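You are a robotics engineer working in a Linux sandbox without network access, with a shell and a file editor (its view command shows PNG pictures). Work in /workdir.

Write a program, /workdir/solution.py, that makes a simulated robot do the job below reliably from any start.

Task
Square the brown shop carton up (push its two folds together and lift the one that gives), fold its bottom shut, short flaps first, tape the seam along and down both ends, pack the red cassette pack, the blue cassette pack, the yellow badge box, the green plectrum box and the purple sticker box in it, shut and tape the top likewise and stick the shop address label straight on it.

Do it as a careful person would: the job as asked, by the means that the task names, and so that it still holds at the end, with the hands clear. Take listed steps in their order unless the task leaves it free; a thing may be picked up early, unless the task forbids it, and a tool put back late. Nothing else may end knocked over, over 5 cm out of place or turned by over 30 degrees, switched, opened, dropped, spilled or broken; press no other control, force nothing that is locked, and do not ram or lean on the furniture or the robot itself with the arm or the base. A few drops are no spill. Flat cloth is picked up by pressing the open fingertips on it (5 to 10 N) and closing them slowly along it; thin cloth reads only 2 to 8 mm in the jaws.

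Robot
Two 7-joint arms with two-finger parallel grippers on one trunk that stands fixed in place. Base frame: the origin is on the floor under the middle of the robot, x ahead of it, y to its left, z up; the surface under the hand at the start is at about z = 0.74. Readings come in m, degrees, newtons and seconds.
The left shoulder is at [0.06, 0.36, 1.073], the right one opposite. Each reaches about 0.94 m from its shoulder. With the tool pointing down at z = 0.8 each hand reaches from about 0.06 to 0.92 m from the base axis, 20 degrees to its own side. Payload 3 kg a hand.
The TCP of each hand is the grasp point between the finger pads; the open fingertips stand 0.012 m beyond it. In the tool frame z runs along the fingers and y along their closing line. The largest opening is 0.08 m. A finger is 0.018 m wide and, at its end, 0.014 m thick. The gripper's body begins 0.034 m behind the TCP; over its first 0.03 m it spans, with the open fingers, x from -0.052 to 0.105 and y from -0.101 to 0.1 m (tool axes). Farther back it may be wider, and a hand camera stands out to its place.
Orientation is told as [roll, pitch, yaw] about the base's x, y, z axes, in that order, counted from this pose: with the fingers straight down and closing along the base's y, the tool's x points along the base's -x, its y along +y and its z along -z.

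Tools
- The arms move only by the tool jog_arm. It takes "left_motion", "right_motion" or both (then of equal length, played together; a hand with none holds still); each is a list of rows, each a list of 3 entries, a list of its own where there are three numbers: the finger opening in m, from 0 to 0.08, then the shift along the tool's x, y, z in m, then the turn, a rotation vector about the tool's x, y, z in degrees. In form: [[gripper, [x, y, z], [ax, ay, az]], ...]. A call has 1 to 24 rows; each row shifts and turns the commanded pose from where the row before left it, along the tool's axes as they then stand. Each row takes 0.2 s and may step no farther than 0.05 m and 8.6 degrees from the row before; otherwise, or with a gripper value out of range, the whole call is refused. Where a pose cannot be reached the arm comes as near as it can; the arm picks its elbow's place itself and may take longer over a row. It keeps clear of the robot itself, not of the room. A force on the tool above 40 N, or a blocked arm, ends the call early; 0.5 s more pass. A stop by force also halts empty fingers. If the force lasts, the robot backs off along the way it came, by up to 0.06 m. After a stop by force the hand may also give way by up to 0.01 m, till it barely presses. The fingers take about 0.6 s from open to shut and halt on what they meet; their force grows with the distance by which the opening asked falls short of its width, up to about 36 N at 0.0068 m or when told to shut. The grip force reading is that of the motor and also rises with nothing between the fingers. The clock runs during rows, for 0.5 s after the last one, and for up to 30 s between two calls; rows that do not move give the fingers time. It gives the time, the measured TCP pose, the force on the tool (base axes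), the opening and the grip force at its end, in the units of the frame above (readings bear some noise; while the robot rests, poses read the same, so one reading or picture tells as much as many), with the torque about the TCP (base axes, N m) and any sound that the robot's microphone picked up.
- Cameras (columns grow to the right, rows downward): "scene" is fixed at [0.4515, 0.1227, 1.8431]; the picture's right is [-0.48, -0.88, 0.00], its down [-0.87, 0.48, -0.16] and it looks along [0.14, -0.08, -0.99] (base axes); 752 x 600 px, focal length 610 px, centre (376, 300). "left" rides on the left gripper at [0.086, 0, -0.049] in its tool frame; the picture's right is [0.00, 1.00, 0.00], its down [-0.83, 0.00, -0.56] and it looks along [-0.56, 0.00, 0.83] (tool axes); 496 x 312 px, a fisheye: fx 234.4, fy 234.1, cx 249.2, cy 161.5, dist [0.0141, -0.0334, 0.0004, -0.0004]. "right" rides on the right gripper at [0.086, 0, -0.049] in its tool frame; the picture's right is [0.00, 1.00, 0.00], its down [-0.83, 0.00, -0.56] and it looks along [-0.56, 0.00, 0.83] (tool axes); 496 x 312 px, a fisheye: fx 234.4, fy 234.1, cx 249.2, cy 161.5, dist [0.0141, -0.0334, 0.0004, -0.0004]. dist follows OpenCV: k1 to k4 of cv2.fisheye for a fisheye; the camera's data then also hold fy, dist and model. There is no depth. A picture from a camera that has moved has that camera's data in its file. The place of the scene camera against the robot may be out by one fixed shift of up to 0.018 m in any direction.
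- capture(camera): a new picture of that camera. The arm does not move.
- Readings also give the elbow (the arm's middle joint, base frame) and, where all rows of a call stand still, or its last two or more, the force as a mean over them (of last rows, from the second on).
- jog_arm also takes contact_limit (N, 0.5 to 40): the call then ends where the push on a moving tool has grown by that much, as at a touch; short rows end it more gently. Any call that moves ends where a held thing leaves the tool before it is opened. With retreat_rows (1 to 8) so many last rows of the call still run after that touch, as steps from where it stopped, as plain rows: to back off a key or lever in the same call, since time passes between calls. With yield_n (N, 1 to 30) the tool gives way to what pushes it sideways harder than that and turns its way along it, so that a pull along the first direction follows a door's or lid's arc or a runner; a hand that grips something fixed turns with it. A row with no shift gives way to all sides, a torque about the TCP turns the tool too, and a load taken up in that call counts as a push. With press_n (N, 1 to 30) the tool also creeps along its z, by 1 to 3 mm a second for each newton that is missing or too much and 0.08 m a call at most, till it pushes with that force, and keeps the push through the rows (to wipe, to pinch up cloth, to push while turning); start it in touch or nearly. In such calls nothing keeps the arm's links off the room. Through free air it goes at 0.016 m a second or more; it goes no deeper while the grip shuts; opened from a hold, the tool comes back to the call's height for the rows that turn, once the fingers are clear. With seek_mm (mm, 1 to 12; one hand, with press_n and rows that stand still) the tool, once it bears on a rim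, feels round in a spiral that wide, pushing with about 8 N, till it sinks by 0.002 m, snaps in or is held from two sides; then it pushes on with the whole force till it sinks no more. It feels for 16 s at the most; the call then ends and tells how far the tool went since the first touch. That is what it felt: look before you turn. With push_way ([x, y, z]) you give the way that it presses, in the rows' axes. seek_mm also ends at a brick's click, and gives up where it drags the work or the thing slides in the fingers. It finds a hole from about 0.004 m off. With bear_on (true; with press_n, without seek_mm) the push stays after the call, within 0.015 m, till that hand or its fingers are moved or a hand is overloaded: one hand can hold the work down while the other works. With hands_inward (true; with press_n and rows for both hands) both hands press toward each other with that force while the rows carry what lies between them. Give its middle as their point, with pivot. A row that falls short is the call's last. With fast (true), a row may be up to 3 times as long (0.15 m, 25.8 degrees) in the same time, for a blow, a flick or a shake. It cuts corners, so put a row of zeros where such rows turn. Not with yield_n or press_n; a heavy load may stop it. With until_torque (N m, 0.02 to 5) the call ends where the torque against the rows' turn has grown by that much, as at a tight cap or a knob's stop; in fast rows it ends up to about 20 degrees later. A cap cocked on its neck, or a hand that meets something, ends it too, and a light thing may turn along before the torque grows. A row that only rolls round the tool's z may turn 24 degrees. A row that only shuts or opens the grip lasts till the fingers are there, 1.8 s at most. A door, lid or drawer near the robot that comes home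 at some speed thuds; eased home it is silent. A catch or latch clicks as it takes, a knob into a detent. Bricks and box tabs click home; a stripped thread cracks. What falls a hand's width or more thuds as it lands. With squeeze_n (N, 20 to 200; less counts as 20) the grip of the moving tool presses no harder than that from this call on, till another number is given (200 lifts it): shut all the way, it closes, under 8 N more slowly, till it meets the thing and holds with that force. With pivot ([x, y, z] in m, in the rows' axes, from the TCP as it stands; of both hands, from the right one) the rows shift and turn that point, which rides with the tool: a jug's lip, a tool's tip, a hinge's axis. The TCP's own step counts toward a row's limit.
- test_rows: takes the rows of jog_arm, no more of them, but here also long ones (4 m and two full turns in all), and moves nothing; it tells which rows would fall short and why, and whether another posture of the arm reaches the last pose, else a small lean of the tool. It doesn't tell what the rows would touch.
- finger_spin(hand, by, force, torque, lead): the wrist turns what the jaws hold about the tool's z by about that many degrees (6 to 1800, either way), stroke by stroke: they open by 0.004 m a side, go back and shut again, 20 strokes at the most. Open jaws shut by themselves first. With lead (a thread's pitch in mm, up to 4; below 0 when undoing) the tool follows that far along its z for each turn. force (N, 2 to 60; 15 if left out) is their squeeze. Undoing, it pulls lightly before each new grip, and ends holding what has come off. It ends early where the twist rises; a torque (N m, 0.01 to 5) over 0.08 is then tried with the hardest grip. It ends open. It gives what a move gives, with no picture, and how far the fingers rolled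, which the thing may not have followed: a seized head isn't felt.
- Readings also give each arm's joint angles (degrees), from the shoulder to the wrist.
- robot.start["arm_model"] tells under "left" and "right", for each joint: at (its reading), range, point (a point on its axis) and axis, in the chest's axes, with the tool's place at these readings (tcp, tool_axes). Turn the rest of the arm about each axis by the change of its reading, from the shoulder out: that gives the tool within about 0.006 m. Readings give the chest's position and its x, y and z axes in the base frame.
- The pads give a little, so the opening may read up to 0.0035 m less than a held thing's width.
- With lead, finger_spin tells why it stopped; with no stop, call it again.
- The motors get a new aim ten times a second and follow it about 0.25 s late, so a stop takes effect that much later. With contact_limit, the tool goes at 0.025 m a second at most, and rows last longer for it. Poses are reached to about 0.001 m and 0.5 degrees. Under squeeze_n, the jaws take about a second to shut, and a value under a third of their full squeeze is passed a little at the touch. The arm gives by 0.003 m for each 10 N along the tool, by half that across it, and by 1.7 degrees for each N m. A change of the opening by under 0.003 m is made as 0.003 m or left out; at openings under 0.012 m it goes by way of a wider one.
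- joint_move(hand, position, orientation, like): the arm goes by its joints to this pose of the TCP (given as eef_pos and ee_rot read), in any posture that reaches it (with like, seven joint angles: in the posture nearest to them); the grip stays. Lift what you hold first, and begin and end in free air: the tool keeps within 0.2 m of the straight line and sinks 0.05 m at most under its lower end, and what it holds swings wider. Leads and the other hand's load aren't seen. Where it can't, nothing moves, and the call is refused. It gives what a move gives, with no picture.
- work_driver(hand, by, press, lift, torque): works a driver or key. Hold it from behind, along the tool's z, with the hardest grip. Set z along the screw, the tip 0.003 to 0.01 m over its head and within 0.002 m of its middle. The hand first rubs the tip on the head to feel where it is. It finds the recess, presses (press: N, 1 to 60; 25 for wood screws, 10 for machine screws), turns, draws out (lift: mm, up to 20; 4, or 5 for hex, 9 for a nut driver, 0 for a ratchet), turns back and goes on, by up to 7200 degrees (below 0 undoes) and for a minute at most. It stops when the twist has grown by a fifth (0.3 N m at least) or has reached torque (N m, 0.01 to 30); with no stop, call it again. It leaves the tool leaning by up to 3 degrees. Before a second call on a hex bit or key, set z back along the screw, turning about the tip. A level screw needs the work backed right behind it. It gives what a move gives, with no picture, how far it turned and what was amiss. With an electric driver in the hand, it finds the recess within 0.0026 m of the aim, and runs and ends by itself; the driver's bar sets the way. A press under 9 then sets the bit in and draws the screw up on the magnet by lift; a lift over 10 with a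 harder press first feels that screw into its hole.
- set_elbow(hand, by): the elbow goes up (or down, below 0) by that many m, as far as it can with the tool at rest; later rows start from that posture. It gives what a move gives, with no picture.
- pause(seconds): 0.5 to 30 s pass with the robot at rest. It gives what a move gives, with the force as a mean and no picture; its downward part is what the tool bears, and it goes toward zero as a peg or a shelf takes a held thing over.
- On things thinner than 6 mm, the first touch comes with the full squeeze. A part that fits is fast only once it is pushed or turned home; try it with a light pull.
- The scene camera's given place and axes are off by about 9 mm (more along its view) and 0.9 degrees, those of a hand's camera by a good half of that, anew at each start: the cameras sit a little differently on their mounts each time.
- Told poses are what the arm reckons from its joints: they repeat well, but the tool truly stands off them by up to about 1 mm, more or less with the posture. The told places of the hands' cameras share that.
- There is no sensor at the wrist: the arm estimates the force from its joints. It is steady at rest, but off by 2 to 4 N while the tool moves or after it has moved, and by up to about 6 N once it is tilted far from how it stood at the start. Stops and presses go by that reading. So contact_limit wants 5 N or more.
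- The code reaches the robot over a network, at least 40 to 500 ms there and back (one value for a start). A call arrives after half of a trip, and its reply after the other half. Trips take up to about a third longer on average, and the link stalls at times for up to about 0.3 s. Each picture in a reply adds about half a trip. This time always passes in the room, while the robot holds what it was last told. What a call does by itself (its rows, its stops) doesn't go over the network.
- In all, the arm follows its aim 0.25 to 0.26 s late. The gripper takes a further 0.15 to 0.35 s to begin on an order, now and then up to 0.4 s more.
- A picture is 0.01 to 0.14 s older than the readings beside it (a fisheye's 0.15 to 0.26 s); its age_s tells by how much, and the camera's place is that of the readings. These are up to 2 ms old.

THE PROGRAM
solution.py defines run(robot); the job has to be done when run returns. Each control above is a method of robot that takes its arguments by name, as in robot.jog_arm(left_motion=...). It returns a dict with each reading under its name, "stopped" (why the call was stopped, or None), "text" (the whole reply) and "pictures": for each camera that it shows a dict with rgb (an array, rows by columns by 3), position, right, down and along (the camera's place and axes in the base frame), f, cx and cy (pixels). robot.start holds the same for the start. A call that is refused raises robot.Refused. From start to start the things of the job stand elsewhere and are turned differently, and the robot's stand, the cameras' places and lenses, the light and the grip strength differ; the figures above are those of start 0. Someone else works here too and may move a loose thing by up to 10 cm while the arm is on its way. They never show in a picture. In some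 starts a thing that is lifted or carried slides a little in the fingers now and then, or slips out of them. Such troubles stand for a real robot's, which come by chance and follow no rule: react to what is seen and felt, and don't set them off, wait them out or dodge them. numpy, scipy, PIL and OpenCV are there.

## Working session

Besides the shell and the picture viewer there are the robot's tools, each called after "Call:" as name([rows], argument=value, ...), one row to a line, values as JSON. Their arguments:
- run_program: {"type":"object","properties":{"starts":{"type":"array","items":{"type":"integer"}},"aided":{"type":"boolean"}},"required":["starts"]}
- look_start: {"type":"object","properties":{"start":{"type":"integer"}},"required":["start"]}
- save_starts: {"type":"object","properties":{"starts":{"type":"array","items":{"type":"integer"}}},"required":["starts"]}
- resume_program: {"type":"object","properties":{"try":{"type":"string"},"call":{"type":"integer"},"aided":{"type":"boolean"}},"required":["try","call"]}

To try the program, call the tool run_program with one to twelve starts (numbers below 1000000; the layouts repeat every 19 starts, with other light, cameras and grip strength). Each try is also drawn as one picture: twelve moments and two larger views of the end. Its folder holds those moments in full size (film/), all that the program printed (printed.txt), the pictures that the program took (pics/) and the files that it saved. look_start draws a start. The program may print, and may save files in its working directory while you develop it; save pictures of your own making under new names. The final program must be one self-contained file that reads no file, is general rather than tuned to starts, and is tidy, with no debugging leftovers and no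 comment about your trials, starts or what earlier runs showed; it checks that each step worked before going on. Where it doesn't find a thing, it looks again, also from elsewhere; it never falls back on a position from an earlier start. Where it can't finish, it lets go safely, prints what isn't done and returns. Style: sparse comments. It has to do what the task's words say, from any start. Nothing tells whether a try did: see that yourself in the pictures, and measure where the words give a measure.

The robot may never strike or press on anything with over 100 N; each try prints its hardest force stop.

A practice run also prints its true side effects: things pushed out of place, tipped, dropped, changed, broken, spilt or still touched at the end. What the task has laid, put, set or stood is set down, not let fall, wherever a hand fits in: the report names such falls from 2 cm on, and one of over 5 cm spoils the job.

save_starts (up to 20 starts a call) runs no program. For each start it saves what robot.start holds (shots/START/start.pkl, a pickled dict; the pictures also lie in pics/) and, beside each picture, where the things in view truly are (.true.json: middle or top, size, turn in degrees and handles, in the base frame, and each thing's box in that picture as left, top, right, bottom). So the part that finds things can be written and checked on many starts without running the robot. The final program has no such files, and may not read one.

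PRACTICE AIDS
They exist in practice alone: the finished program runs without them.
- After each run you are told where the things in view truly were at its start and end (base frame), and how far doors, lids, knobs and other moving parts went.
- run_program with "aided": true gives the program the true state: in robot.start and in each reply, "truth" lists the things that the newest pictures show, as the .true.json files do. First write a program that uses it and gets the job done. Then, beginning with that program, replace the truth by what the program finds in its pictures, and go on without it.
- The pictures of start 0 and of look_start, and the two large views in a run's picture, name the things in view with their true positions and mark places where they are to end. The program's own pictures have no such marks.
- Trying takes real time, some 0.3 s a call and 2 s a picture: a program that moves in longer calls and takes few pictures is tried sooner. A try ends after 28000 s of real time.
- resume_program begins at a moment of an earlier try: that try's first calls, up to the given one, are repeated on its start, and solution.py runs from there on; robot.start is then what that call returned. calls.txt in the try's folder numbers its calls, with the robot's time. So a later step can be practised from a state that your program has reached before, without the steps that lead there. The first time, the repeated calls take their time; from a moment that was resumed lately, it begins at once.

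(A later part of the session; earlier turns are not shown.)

Call:
run_program(starts=[81,57,60,61,63])

```text
start 81: the program ran to its end; ended at 1318 s after 673 calls; force stops 0; side effects: none; picture: runs/125_start81/film.png
truly, at the start (base frame, m): brown shop carton middle [0.481, -0.12, 0.742], turned -101.0 degrees; red cassette pack middle [0.44, 0.095, 0.775], turned 75.0 degrees; brown shop carton inside top [0.44, -0.112, 0.823], turned -101.0 degrees; blue cassette pack middle [0.574, 0.16, 0.775], turned 84.0 degrees; yellow badge box middle [0.71, 0.223, 0.757], turned -173.0 degrees; green plectrum box middle [0.684, -0.098, 0.753], turned 129.0 degrees; purple sticker box middle [0.776, -0.09, 0.755], turned -23.0 degrees; shop address label middle [0.718, 0.058, 0.815], turned -103.0 degrees; brown shop carton back top flap middle [0.539, -0.293, 0.751], turned to 0.0 degrees (shut 90.0, open 0.0); brown shop carton right top flap middle [0.529, -0.322, 0.745], turned to -0.0 degrees (shut 90.0, open 0.0); brown shop carton back wall middle [0.452, -0.277, 0.751], turned to 178.0 degrees (shut 90.0, open 0.0); brown shop carton right wall middle [0.446, -0.306, 0.745], turned to 2.0 degrees (shut 90.0, open 0.0); brown shop carton front top flap middle [0.569, -0.136, 0.742], turned to 0.0 degrees (shut 90.0, open 0.0); brown shop carton left top flap middle [0.57, -0.106, 0.748], turned to 0.0 degrees (shut 90.0, open 0.0); brown shop carton back bottom flap middle [0.364, -0.26, 0.751], turned to 0.0 degrees (shut 90.0, open 0.0); red tape gun middle [0.526, -0.597, 0.769], turned 21.0 degrees
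truly, at the end (base frame, m): brown shop carton middle [0.556, -0.179, 0.79], turned -88.0 degrees; shop address label middle [0.511, -0.187, 0.84], turned -178.0 degrees; brown shop carton right top flap middle [0.477, -0.254, 0.834], turned to 89.9 degrees (shut 90.0, open 0.0); brown shop carton right wall middle [0.478, -0.294, 0.79], turned to 89.9 degrees (shut 90.0, open 0.0); brown shop carton back top flap middle [0.433, -0.184, 0.838], turned to 90.2 degrees (shut 90.0, open 0.0); brown shop carton front top flap middle [0.515, -0.181, 0.838], turned to 90.2 degrees (shut 90.0, open 0.0); brown shop carton back wall middle [0.392, -0.186, 0.79], turned to 90.1 degrees (shut 90.0, open 0.0); red tape gun middle [0.526, -0.596, 0.769], turned 22.0 degrees; brown shop carton left top flap middle [0.472, -0.111, 0.834], turned to 89.9 degrees (shut 90.0, open 0.0)
truly, parts that move: brown shop carton back top flap turns from 90 (shut) to 0 (open) degrees: 0 at the start, -110.5 to 90.3 on the way, 90.2 at the end; brown shop carton right top flap turns from 90 (shut) to 0 (open) degrees: -0 at the start, -125.5 to 92.7 on the way, 89.9 at the end; brown shop carton back wall turns from 90 (shut) to 0 (open) degrees: 178 at the start, 45 to 178 on the way, 90.1 at the end; brown shop carton right wall turns from 90 (shut) to 0 (open) degrees: 2 at the start, 2 to 135 on the way, 89.9 at the end; brown shop carton front top flap turns from 90 (shut) to 0 (open) degrees: 0 at the start, -111.9 to 90.3 on the way, 90.2 at the end; brown shop carton left top flap turns from 90 (shut) to 0 (open) degrees: 0 at the start, -124.9 to 92.9 on the way, 89.9 at the end; brown shop carton back bottom flap turns from 90 (shut) to 0 (open) degrees: 0 at the start, 0 to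 90.3 on the way, 90 at the end; brown shop carton right bottom flap turns from 90 (shut) to 0 (open) degrees: -0 at the start, -0 to 91.7 on the way, 89.7 at the end
The carton is packed, taped and labelled.

start 57: the program ran to its end; ended at 1380 s after 684 calls; force stops 0; side effects: none; picture: runs/125_start57/film.png
truly, at the start (base frame, m): brown shop carton middle [0.499, -0.032, 0.742], turned -88.0 degrees; red cassette pack middle [0.398, 0.144, 0.775], turned -45.0 degrees; brown shop carton inside top [0.457, -0.034, 0.823], turned -88.0 degrees; blue cassette pack middle [0.475, 0.343, 0.775], turned -153.0 degrees; yellow badge box middle [0.514, 0.213, 0.757], turned 144.0 degrees; green plectrum box middle [0.733, 0.286, 0.753], turned -67.0 degrees; purple sticker box middle [0.772, 0.025, 0.755], turned -160.0 degrees; shop address label middle [0.761, 0.152, 0.815], turned -95.0 degrees; brown shop carton left wall middle [0.498, -0.002, 0.748], turned to 2.0 degrees (shut 90.0, open 0.0); brown shop carton left bottom flap middle [0.413, -0.006, 0.748], turned to 0.0 degrees (shut 90.0, open 0.0); brown shop carton front bottom flap middle [0.41, -0.036, 0.742], turned to 0.0 degrees (shut 90.0, open 0.0); brown shop carton back wall middle [0.506, -0.192, 0.751], turned to 178.0 degrees (shut 90.0, open 0.0); brown shop carton left top flap middle [0.583, 0.001, 0.748], turned to 0.0 degrees (shut 90.0, open 0.0); brown shop carton back bottom flap middle [0.417, -0.196, 0.751], turned to 0.0 degrees (shut 90.0, open 0.0); brown shop carton front top flap middle [0.588, -0.029, 0.742], turned to 0.0 degrees (shut 90.0, open 0.0); brown shop carton right wall middle [0.507, -0.222, 0.745], turned to 2.0 degrees (shut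 90.0, open 0.0)
truly, at the end (base frame, m): brown shop carton middle [0.566, -0.078, 0.79], turned -90.0 degrees; shop address label middle [0.518, -0.087, 0.84], turned 180.0 degrees; red tape gun middle [0.536, -0.369, 0.769], turned 12.0 degrees; brown shop carton right top flap middle [0.483, -0.151, 0.834], turned to 89.9 degrees (shut 90.0, open 0.0); brown shop carton right wall middle [0.484, -0.192, 0.79], turned to 88.2 degrees (shut 90.0, open 0.0); brown shop carton back top flap middle [0.443, -0.083, 0.838], turned to 90.2 degrees (shut 90.0, open 0.0); brown shop carton left top flap middle [0.485, -0.009, 0.834], turned to 89.9 degrees (shut 90.0, open 0.0)
truly, parts that move: brown shop carton left wall turns from 90 (shut) to 0 (open) degrees: 2 at the start, 2 to 135 on the way, 88.2 at the end; brown shop carton left bottom flap turns from 90 (shut) to 0 (open) degrees: 0 at the start, 0 to 99.3 on the way, 89.7 at the end; brown shop carton front bottom flap turns from 90 (shut) to 0 (open) degrees: 0 at the start, 0 to 90.3 on the way, 90 at the end; brown shop carton back wall turns from 90 (shut) to 0 (open) degrees: 178 at the start, 45 to 178 on the way, 91.8 at the end; brown shop carton left top flap turns from 90 (shut) to 0 (open) degrees: 0 at the start, -124.3 to 93 on the way, 89.9 at the end; brown shop carton back bottom flap turns from 90 (shut) to 0 (open) degrees: 0 at the start, 0 to 90.3 on the way, 90 at the end; brown shop carton front top flap turns from 90 (shut) to 0 (open) degrees: 0 at the start, -111 to 90.3 on the way, 90.2 at the end; brown shop carton right wall turns from 90 (shut) to 0 (open) degrees: 2 at the start, 2 to 135 on the way, 88.2 at the end
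The carton is packed, taped and labelled.

start 60: the program ran to its end; ended at 1208 s after 630 calls; force stops 0; side effects: none; picture: runs/125_start60/film.png
truly, at the start (base frame, m): brown shop carton middle [0.506, -0.06, 0.742], turned -70.0 degrees; red cassette pack middle [0.429, 0.153, 0.775], turned 2.0 degrees; brown shop carton inside top [0.466, -0.075, 0.823], turned -70.0 degrees; blue cassette pack middle [0.472, 0.356, 0.775], turned 29.0 degrees; yellow badge box middle [0.666, 0.009, 0.757], turned -42.0 degrees; green plectrum box middle [0.659, 0.325, 0.753], turned -68.0 degrees; purple sticker box middle [0.756, -0.229, 0.755], turned -75.0 degrees; shop address label middle [0.615, 0.201, 0.815], turned -120.0 degrees; brown shop carton back wall middle [0.56, -0.21, 0.751], turned to 178.0 degrees (shut 90.0, open 0.0); brown shop carton back top flap middle [0.644, -0.18, 0.751], turned to 0.0 degrees (shut 90.0, open 0.0); brown shop carton back bottom flap middle [0.477, -0.241, 0.751], turned to 0.0 degrees (shut 90.0, open 0.0); brown shop carton front top flap middle [0.589, -0.03, 0.742], turned to 0.0 degrees (shut 90.0, open 0.0); red tape gun middle [0.623, -0.468, 0.769], turned 6.0 degrees; brown shop carton left wall middle [0.495, -0.032, 0.748], turned to 2.0 degrees (shut 90.0, open 0.0); brown shop carton left top flap middle [0.575, -0.003, 0.748], turned to 0.0 degrees (shut 90.0, open 0.0); brown shop carton front bottom flap middle [0.422, -0.091, 0.742], turned to 0.0 degrees (shut 90.0, open 0.0)
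truly, at the end (base frame, m): brown shop carton middle [0.533, -0.088, 0.79], turned -87.0 degrees; shop address label middle [0.489, -0.102, 0.84], turned -177.0 degrees; brown shop carton right top flap middle [0.454, -0.167, 0.834], turned to 89.9 degrees (shut 90.0, open 0.0); brown shop carton right wall middle [0.458, -0.207, 0.79], turned to 87.9 degrees (shut 90.0, open 0.0); brown shop carton back top flap middle [0.411, -0.101, 0.838], turned to 90.2 degrees (shut 90.0, open 0.0); red tape gun middle [0.623, -0.468, 0.769], turned 7.0 degrees; brown shop carton front top flap middle [0.492, -0.09, 0.838], turned to 90.2 degrees (shut 90.0, open 0.0)
truly, parts that move: brown shop carton back wall turns from 90 (shut) to 0 (open) degrees: 178 at the start, 45 to 178 on the way, 92.1 at the end; brown shop carton back top flap turns from 90 (shut) to 0 (open) degrees: 0 at the start, -109.9 to 90.3 on the way, 90.2 at the end; brown shop carton back bottom flap turns from 90 (shut) to 0 (open) degrees: 0 at the start, -1 to 90.3 on the way, 90 at the end; brown shop carton front top flap turns from 90 (shut) to 0 (open) degrees: 0 at the start, -111.7 to 90.3 on the way, 90.2 at the end; brown shop carton left wall turns from 90 (shut) to 0 (open) degrees: 2 at the start, 2 to 135 on the way, 87.9 at the end; brown shop carton left top flap turns from 90 (shut) to 0 (open) degrees: 0 at the start, -124.1 to 91.2 on the way, 89.9 at the end; brown shop carton front bottom flap turns from 90 (shut) to 0 (open) degrees: 0 at the start, 0 to 90.3 on the way, 90 at the end; brown shop carton left bottom flap turns from 90 (shut) to 0 (open) degrees: 0 at the start, 0 to 91.1 on the way, 89.7 at the end
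The carton is packed, taped and labelled.

start 61: the program ran to its end; ended at 1310 s after 722 calls; force stops 0; side effects: none; picture: runs/125_start61/film.png
truly, at the start (base frame, m): brown shop carton middle [0.47, -0.082, 0.742], turned -88.0 degrees; red cassette pack middle [0.517, 0.155, 0.775], turned -113.0 degrees; brown shop carton inside top [0.428, -0.083, 0.823], turned -88.0 degrees; blue cassette pack middle [0.498, 0.313, 0.775], turned 127.0 degrees; yellow badge box middle [0.755, -0.036, 0.757], turned -106.0 degrees; green plectrum box middle [0.762, 0.224, 0.753], turned 164.0 degrees; purple sticker box middle [0.728, -0.178, 0.755], turned -155.0 degrees; shop address label middle [0.645, 0.118, 0.815], turned -90.0 degrees; brown shop carton back top flap middle [0.563, -0.239, 0.751], turned to 0.0 degrees (shut 90.0, open 0.0); brown shop carton right top flap middle [0.56, -0.269, 0.745], turned to -0.0 degrees (shut 90.0, open 0.0); brown shop carton back wall middle [0.474, -0.241, 0.751], turned to 178.0 degrees (shut 90.0, open 0.0); brown shop carton front top flap middle [0.559, -0.079, 0.742], turned to 0.0 degrees (shut 90.0, open 0.0); brown shop carton right wall middle [0.475, -0.272, 0.745], turned to 2.0 degrees (shut 90.0, open 0.0); brown shop carton left top flap middle [0.554, -0.049, 0.748], turned to 0.0 degrees (shut 90.0, open 0.0); red tape gun middle [0.635, -0.452, 0.769], turned 12.0 degrees; label feeder middle [0.671, 0.117, 0.777], turned -90.0 degrees
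truly, at the end (base frame, m): brown shop carton middle [0.56, -0.163, 0.79], turned -91.0 degrees; shop address label middle [0.514, -0.171, 0.84], turned 180.0 degrees; brown shop carton right top flap middle [0.476, -0.237, 0.834], turned to 89.9 degrees (shut 90.0, open 0.0); brown shop carton right wall middle [0.477, -0.277, 0.79], turned to 88.0 degrees (shut 90.0, open 0.0); brown shop carton back top flap middle [0.437, -0.168, 0.838], turned to 90.2 degrees (shut 90.0, open 0.0); brown shop carton front top flap middle [0.519, -0.163, 0.838], turned to 90.2 degrees (shut 90.0, open 0.0); brown shop carton back wall middle [0.396, -0.167, 0.79], turned to 92.0 degrees (shut 90.0, open 0.0); brown shop carton left top flap middle [0.48, -0.094, 0.834], turned to 89.9 degrees (shut 90.0, open 0.0); red tape gun middle [0.635, -0.452, 0.769], turned 12.0 degrees
truly, parts that move: brown shop carton back top flap turns from 90 (shut) to 0 (open) degrees: 0 at the start, -111 to 90.3 on the way, 90.2 at the end; brown shop carton right top flap turns from 90 (shut) to 0 (open) degrees: -0 at the start, -125.4 to 92.7 on the way, 89.9 at the end; brown shop carton back wall turns from 90 (shut) to 0 (open) degrees: 178 at the start, 45 to 178 on the way, 92 at the end; brown shop carton front top flap turns from 90 (shut) to 0 (open) degrees: 0 at the start, -110.7 to 90.3 on the way, 90.2 at the end; brown shop carton right wall turns from 90 (shut) to 0 (open) degrees: 2 at the start, 2 to 135 on the way, 88 at the end; brown shop carton left top flap turns from 90 (shut) to 0 (open) degrees: 0 at the start, -124.7 to 92.4 on the way, 89.9 at the end; brown shop carton back bottom flap turns from 90 (shut) to 0 (open) degrees: 0 at the start, 0 to 90.3 on the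 way, 90 at the end; brown shop carton right bottom flap turns from 90 (shut) to 0 (open) degrees: -0 at the start, -0 to 92.7 on the way, 89.7 at the end
pack the yellow badge box: the fingers do not get around the yellow badge box
pack the yellow badge box: the fingers do not get around the yellow badge box
pack the yellow badge box: the fingers do not get around the yellow badge box
The carton is packed, taped and labelled.

start 63: the program ran to its end; ended at 1390 s after 755 calls; force stops 0; side effects: none; picture: runs/125_start63/film.png
truly, at the start (base frame, m): brown shop carton middle [0.43, -0.03, 0.742], turned -53.0 degrees; red cassette pack middle [0.451, 0.204, 0.775], turned 84.0 degrees; brown shop carton inside top [0.396, -0.055, 0.823], turned -53.0 degrees; blue cassette pack middle [0.338, 0.172, 0.775], turned -72.0 degrees; yellow badge box middle [0.576, 0.309, 0.757], turned -78.0 degrees; green plectrum box middle [0.692, 0.275, 0.753], turned 5.0 degrees; purple sticker box middle [0.649, 0.011, 0.755], turned 157.0 degrees; shop address label middle [0.639, 0.125, 0.815], turned -77.0 degrees; brown shop carton back wall middle [0.525, -0.159, 0.751], turned to 178.0 degrees (shut 90.0, open 0.0); brown shop carton right wall middle [0.543, -0.183, 0.745], turned to 2.0 degrees (shut 90.0, open 0.0); brown shop carton back top flap middle [0.596, -0.106, 0.751], turned to 0.0 degrees (shut 90.0, open 0.0); brown shop carton back bottom flap middle [0.454, -0.211, 0.751], turned to 0.0 degrees (shut 90.0, open 0.0); brown shop carton right bottom flap middle [0.475, -0.233, 0.745], turned to -0.0 degrees (shut 90.0, open 0.0); label feeder middle [0.664, 0.131, 0.777], turned -77.0 degrees; brown shop carton left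 top flap middle [0.48, 0.045, 0.748], turned to 0.0 degrees (shut 90.0, open 0.0); brown shop carton front top flap middle [0.501, 0.023, 0.742], turned to 0.0 degrees (shut 90.0, open 0.0)
truly, at the end (base frame, m): brown shop carton middle [0.549, -0.169, 0.79], turned -91.0 degrees; shop address label middle [0.507, -0.163, 0.84], turned 0.0 degrees; brown shop carton right top flap middle [0.465, -0.241, 0.834], turned to 89.9 degrees (shut 90.0, open 0.0); brown shop carton right wall middle [0.465, -0.281, 0.79], turned to 88.1 degrees (shut 90.0, open 0.0); brown shop carton back top flap middle [0.426, -0.171, 0.838], turned to 90.2 degrees (shut 90.0, open 0.0); brown shop carton front top flap middle [0.508, -0.168, 0.838], turned to 90.2 degrees (shut 90.0, open 0.0); brown shop carton back wall middle [0.385, -0.17, 0.79], turned to 91.9 degrees (shut 90.0, open 0.0); red tape gun middle [0.579, -0.43, 0.769], turned -11.0 degrees; brown shop carton left top flap middle [0.47, -0.098, 0.834], turned to 89.9 degrees (shut 90.0, open 0.0)
truly, parts that move: brown shop carton back wall turns from 90 (shut) to 0 (open) degrees: 178 at the start, 45 to 178 on the way, 91.9 at the end; brown shop carton right wall turns from 90 (shut) to 0 (open) degrees: 2 at the start, 2 to 135 on the way, 88.1 at the end; brown shop carton back top flap turns from 90 (shut) to 0 (open) degrees: 0 at the start, -111 to 90.3 on the way, 90.2 at the end; brown shop carton back bottom flap turns from 90 (shut) to 0 (open) degrees: 0 at the start, 0 to 90.3 on the way, 90 at the end; brown shop carton right bottom flap turns from 90 (shut) to 0 (open) degrees: -0 at the start, -0 to 92.2 on the way, 89.7 at the end; brown shop carton left top flap turns from 90 (shut) to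 0 (open) degrees: 0 at the start, -125.2 to 91.9 on the way, 89.9 at the end; brown shop carton front top flap turns from 90 (shut) to 0 (open) degrees: 0 at the start, -111.9 to 90.3 on the way, 90.2 at the end; brown shop carton left wall turns from 90 (shut) to 0 (open) degrees: 2 at the start, 2 to 135 on the way, 88.1 at the end
pack the purple sticker box: the fingers do not get around the purple sticker box
The carton is packed, taped and labelled.
```

```bash
cd /workdir && cp solution.py /tmp/solution_125.py && rm -rf /tmp/src_125 && cp -r src /tmp/src_125 && python3 ver.py 125 && cat src/g_items.py
```

```text
from f_poses import *
# ---------------------------------------------------------------- handling the items

SOFT_GRIP, FULL_GRIP = 20, 200


@dataclass
class Grasp:
    """How a hand takes an item: the camera's bearing from the item's length, and the hand's lean."""
    hand: str
    side: int
    roll: float
    pitch: float
    offset: float

    @property
    def fits_carton(self):
        return self.side % 180 == 0 and self.roll == 0 and abs(self.pitch) < 12 and self.offset >= 0

    def width(self, item):
        return item.size[1 if self.side % 180 == 0 else 0]

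    def pose(self, item):
        camera = heading(item.pose[2] + self.side)
        R = aim(-Z, camera)
        tall = item.size[2] > 0.045
        point = item.foot + (item.size[2] - (0.01 if tall else 0.002)) * Z
        if self.side % 180 == 0 and item.size[0] < 0.09:
            point += self.offset * item.size[0] * camera
        opening = min(0.08, self.width(item) + 0.016)
        return point, turn(R[:, 0], self.roll) @ turn(R[:, 1], self.pitch) @ R, opening


def backed(pose, by):
    return (pose[0] - by * pose[1][:, 2], *pose[1:])


class Handler(World):
    """Picks items up and sets them down."""

    def __init__(self, robot):
        super().__init__(robot)
        self.held = None
        self.place = self.keep_free = None

    def can_reach(self, hand, pose, obstacles, room=0.004, ease=0.4):
        """Whether the hand gets to a pose, coming along its fingers."""
        way = [backed(pose, by) for by in (0.09, 0.03, 0)]
        if gap(np.concatenate([hand_shape(*p) for p in way]), obstacles) < room:
            return False
        return self.rig.arms[hand].posture(way, "down", obstacles)[1] > ease

    def grasps(self, item, obstacles):
        """The ways to take an item, best first."""
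        near = "left" if item.pose[1] > -0.03 else "right"

        def cost(g):
            camera_away = heading(item.pose[2] + g.side) @ (X + SIDE[g.hand] * -Y)
            return 6 * (not g.fits_carton) + 2 * (g.hand != near) + (g.roll ** 2 + g.pitch ** 2) / 150 + camera_away / 4

        options = itertools.product(HANDS, (0, 180, 90, 270), (0, -9, 9, -18, 18), (0, -9, 9, -20, 20), (0.29, -0.1))
        for grasp in sorted((Grasp(*option) for option in options), key=cost):
            if grasp.width(item) < 0.072 and self.can_reach(grasp.hand, grasp.pose(item), obstacles):
                yield grasp

    def packing_obstacles(self, colour):
        """What will stand around an item once its turn to be packed comes."""
        earlier = list(ITEMS)[:list(ITEMS).index(colour) + 1]
        return np.concatenate([self.obstacles("carton", *earlier), open_carton(self.place).boxes()])

    def ready_to_pack(self, colour, item):
        """Whether the item can be taken straight into the open carton."""
        obstacles = self.packing_obstacles(colour)
        grasps = (Grasp(hand, side, 0, pitch, 0.29) for pitch in (0, 9, -9) for hand in HANDS for side in (0, 180))
        return any(self.can_reach(grasp.hand, grasp.pose(item), obstacles, 0.007) for grasp in grasps)

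    def loosest(self, colour):
        """The item itself if the fingers get around it, or else its nearest neighbour that they do."""
        shape = self.items[colour].boxes()
        order = sorted(self.items, key=lambda c: gap(self.items[c].boxes(), shape))
        return next((c for c in order if next(self.grasps(self.items[c], self.obstacles(c)), None)), colour)

    def refind(self, colour, views=()):
        item = views and self.find_item(colour, views)
        self.items[colour] = item or self.search(lambda v: self.find_item(colour, v))
        return self.items[colour]

    def reach_for(self, colour, grasp, wary):
        """Goes down around an item, looking on the way; tells whether it is between the fingers."""
        rig, hand, item = self.rig, grasp.hand, self.items[colour]
        self.home(OTHER[hand])
        self.travel(hand, (*backed(grasp.pose(item), 0.09)[:2], 0.08), "down", then=[grasp.pose(item)])
        above = rig.told[hand][0]
        seen = self.refind(colour, [self.view(hand)])
        seen.pose[2] = item.pose[2] + wrap(seen.pose[2] - item.pose[2], 180)
        if norm(rig.told[hand][0] - above) > 0.001:
            return False
        if norm((seen.pose - item.pose) / (0.008, 0.008, 8)) > 1 or not np.allclose(seen.size, item.size):
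            return False
        pose = grasp.pose(seen)
        rig.move(hand, backed(pose, 0.05), step=0.014, dwell=2)
        met = rig.move(hand, pose, step=0.01, contact_limit=10)
        if not met and not (wary and misplaced(self.view(hand), seen.boxes(), colour, grown(self.gun.body, 0.01))):
            return True
        rig.move(hand, backed(pose, 0.09), step=0.012, dwell=2)
        self.refind(colour, [self.view(hand)])
        return False

    def pick(self, colour):
        rig = self.rig
        for wary in (True, True, True, False, False):
            grasp = next(self.grasps(self.items[colour], self.obstacles(colour)), None)
            if grasp is None:
                self.refind(colour)
            elif self.reach_for(colour, grasp, wary):
                break
        else:
            raise Setback(f"the fingers do not get around the {ITEMS[colour][0]}")
        hand, (p, R) = grasp.hand, rig.told[grasp.hand]
        rig.fingers(hand, 0.0, squeeze_n=SOFT_GRIP)
        self.held = colour, grasp
        self.take(hand, colour, placed(self.items[colour].boxes(), -R.T @ p, R.T))
        self.check_hold()
        rig.shift(hand, 0.015 * Z, step=0.005, dwell=2)
        self.check_hold()
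        rig.shift(hand, 0.065 * Z, step=0.015)
        self.check_hold()
        return grasp

    def check_hold(self):
        colour, grasp = self.held
        if abs(self.rig.width(grasp.hand) - grasp.width(self.items[colour])) > 0.007:
            raise Setback(f"the {ITEMS[colour][0]} is not in the fingers")

    def carry(self, pose, then):
        self.travel(self.held[1].hand, pose[:2], "down", then=[then])
        self.check_hold()

    def let_go(self, clear):
        colour, grasp = self.held
        rig, hand = self.rig, grasp.hand
        rig.fingers(hand, min(0.08, grasp.width(self.items[colour]) + clear))
        self.held = None
        self.leave(hand)
        rig.move(hand, backed(rig.told[hand], 0.04), step=0.012)

    def parking_spot(self, avoid=NOTHING):
        """A free place for the held item, if possible one from which it can be taken for packing."""
        colour, grasp = self.held
        item, obstacles = self.items[colour], self.obstacles(colour)
        bare = self.bare | (np.linalg.norm(GRID - item.foot, axis=2) < 0.6 * item.size[0] + 0.035)
        free = cv2.distanceTransform(bare.astype(np.uint8), cv2.DIST_L2, 3) * 0.01
        cells = GRID[::2, ::2][(free > 0.6 * item.size[0] + 0.01)[::2, ::2]]
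        cells = cells[(cells[:, 0] < 0.8) & (cells[:, 0] > self.edge + 0.04) & (cells[:, 1] * SIDE[grasp.hand] < 0.3)]
        cells = cells[np.argsort(np.linalg.norm(cells - item.foot, axis=1))]
        keep_free = np.concatenate([self.keep_free, avoid])
        hand_room = min(0.008, gap(hand_shape(*grasp.pose(item)), obstacles[:1]) - 0.001)
        for (room, choosy), cell in itertools.product(((0.035, True), (0.015, True), (0.015, False)), cells):
            for yaw in (0, 90):
                spot = replace(item, pose=np.r_[cell[:2], item.pose[2] + wrap(yaw - item.pose[2], 180)])
                shape = spot.boxes()
                if gap(shape, obstacles[1:]) < room or gap(shape, keep_free) < room / 2:
                    continue
                if self.can_reach(grasp.hand, grasp.pose(spot), obstacles, hand_room, 0.8 if choosy else 0.5):
                    if not choosy or self.ready_to_pack(colour, spot):
                        return spot
        raise Setback("there is no free place on the table")

    def set_down(self, spot):
        colour, grasp = self.held
        pose = grasp.pose(spot)[:2]
        self.carry(lifted(pose, 0.08), pose)
        self.rig.move(grasp.hand, lifted(pose, 0.025), step=0.014)
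        self.rig.move(grasp.hand, lifted(pose, -0.001), step=0.006, contact_limit=8)
        self.let_go(0.016)
        self.items[colour] = spot
        self.rig.move(grasp.hand, (*backed(pose, 0.1), 0.08), dwell=2)
        self.refind(colour, [self.view(grasp.hand)])

    def make_way(self, colour):
        """Sets an item aside, or first the neighbour that keeps the fingers from it."""
        first = self.loosest(colour)
        self.pick(first)
        self.set_down(self.parking_spot(NOTHING if first == colour else grown(self.items[colour].boxes(), 0.09)))

    def withdraw(self, hand):
        """Backs a hand off and up, gently, into free air."""
        rig = self.rig
        for _ in range(4):
            rig.told[hand] = rig.pose(hand)
            shape = np.concatenate([hand_shape(*rig.told[hand], rig.width(hand)), placed(rig.load[hand], *rig.told[hand])])
            if gap(shape, self.obstacles()) > 0.06:
                return
            try:
                if not len(rig.load[hand]):
                    rig.move(hand, backed(rig.told[hand], 0.025), step=0.01, contact_limit=15)
                rig.shift(hand, 0.06 * Z, step=0.01, contact_limit=15)
            except Setback as setback:
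                print(f"while backing off: {setback}")

    def find_fallen(self, colour, hand):
        self.refind(colour, [self.view(hand)])

    def drop_task(self):
        """After a setback: sets a held item down, or looks for it if it is gone."""
        if not self.held:
            return
        colour, grasp = self.held
        self.rig.pause(1)
        try:
            self.check_hold()
        except Setback:
            self.rig.fingers(grasp.hand, min(0.08, self.rig.width(grasp.hand) + 0.012))
            self.held = None
            self.leave(grasp.hand)
            self.withdraw(grasp.hand)
            self.rig.fingers(grasp.hand, 0.08)
            self.find_fallen(colour, grasp.hand)
            return
        self.rig.told[grasp.hand] = self.rig.pose(grasp.hand)
        self.rig.shift(grasp.hand, 0.1 * Z, step=0.01)
        self.set_down(self.parking_spot())
```

View /workdir/v/a.png

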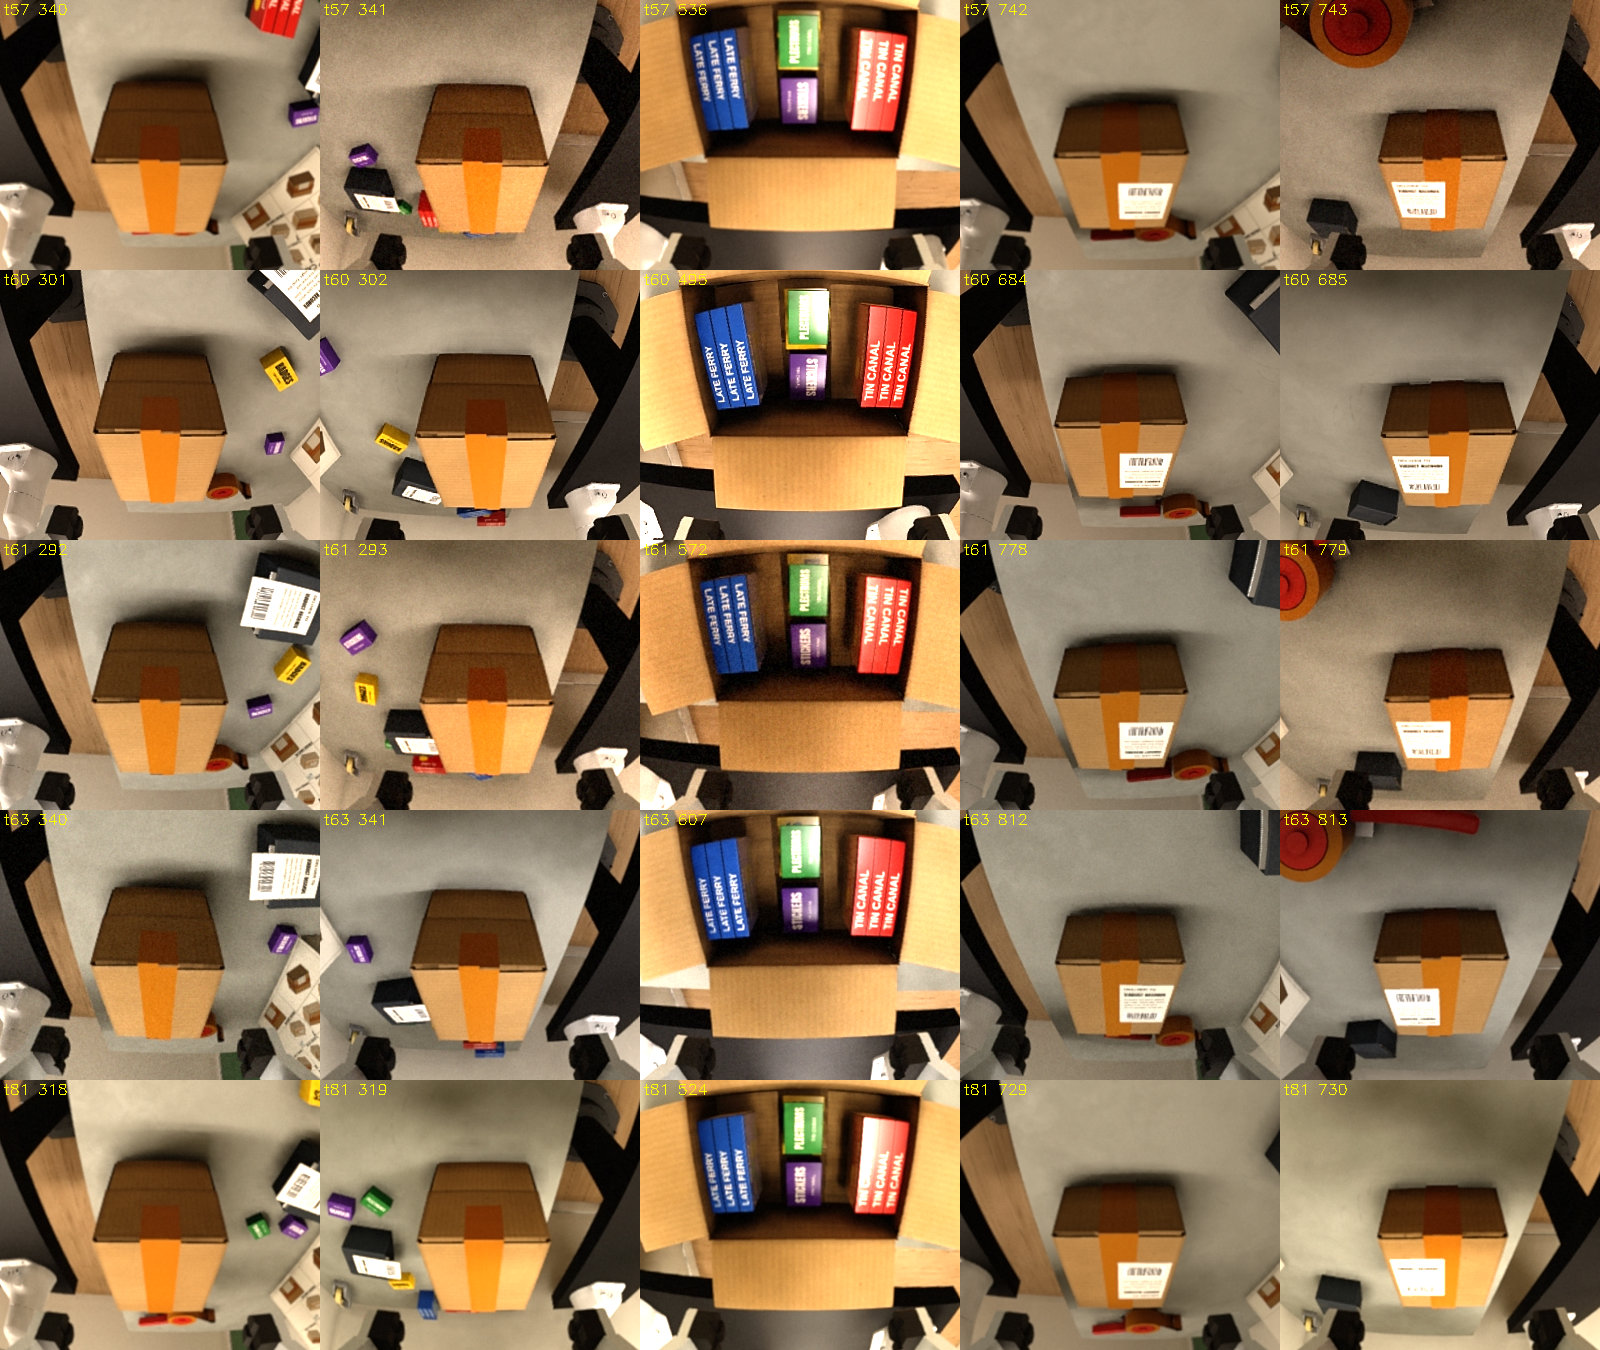

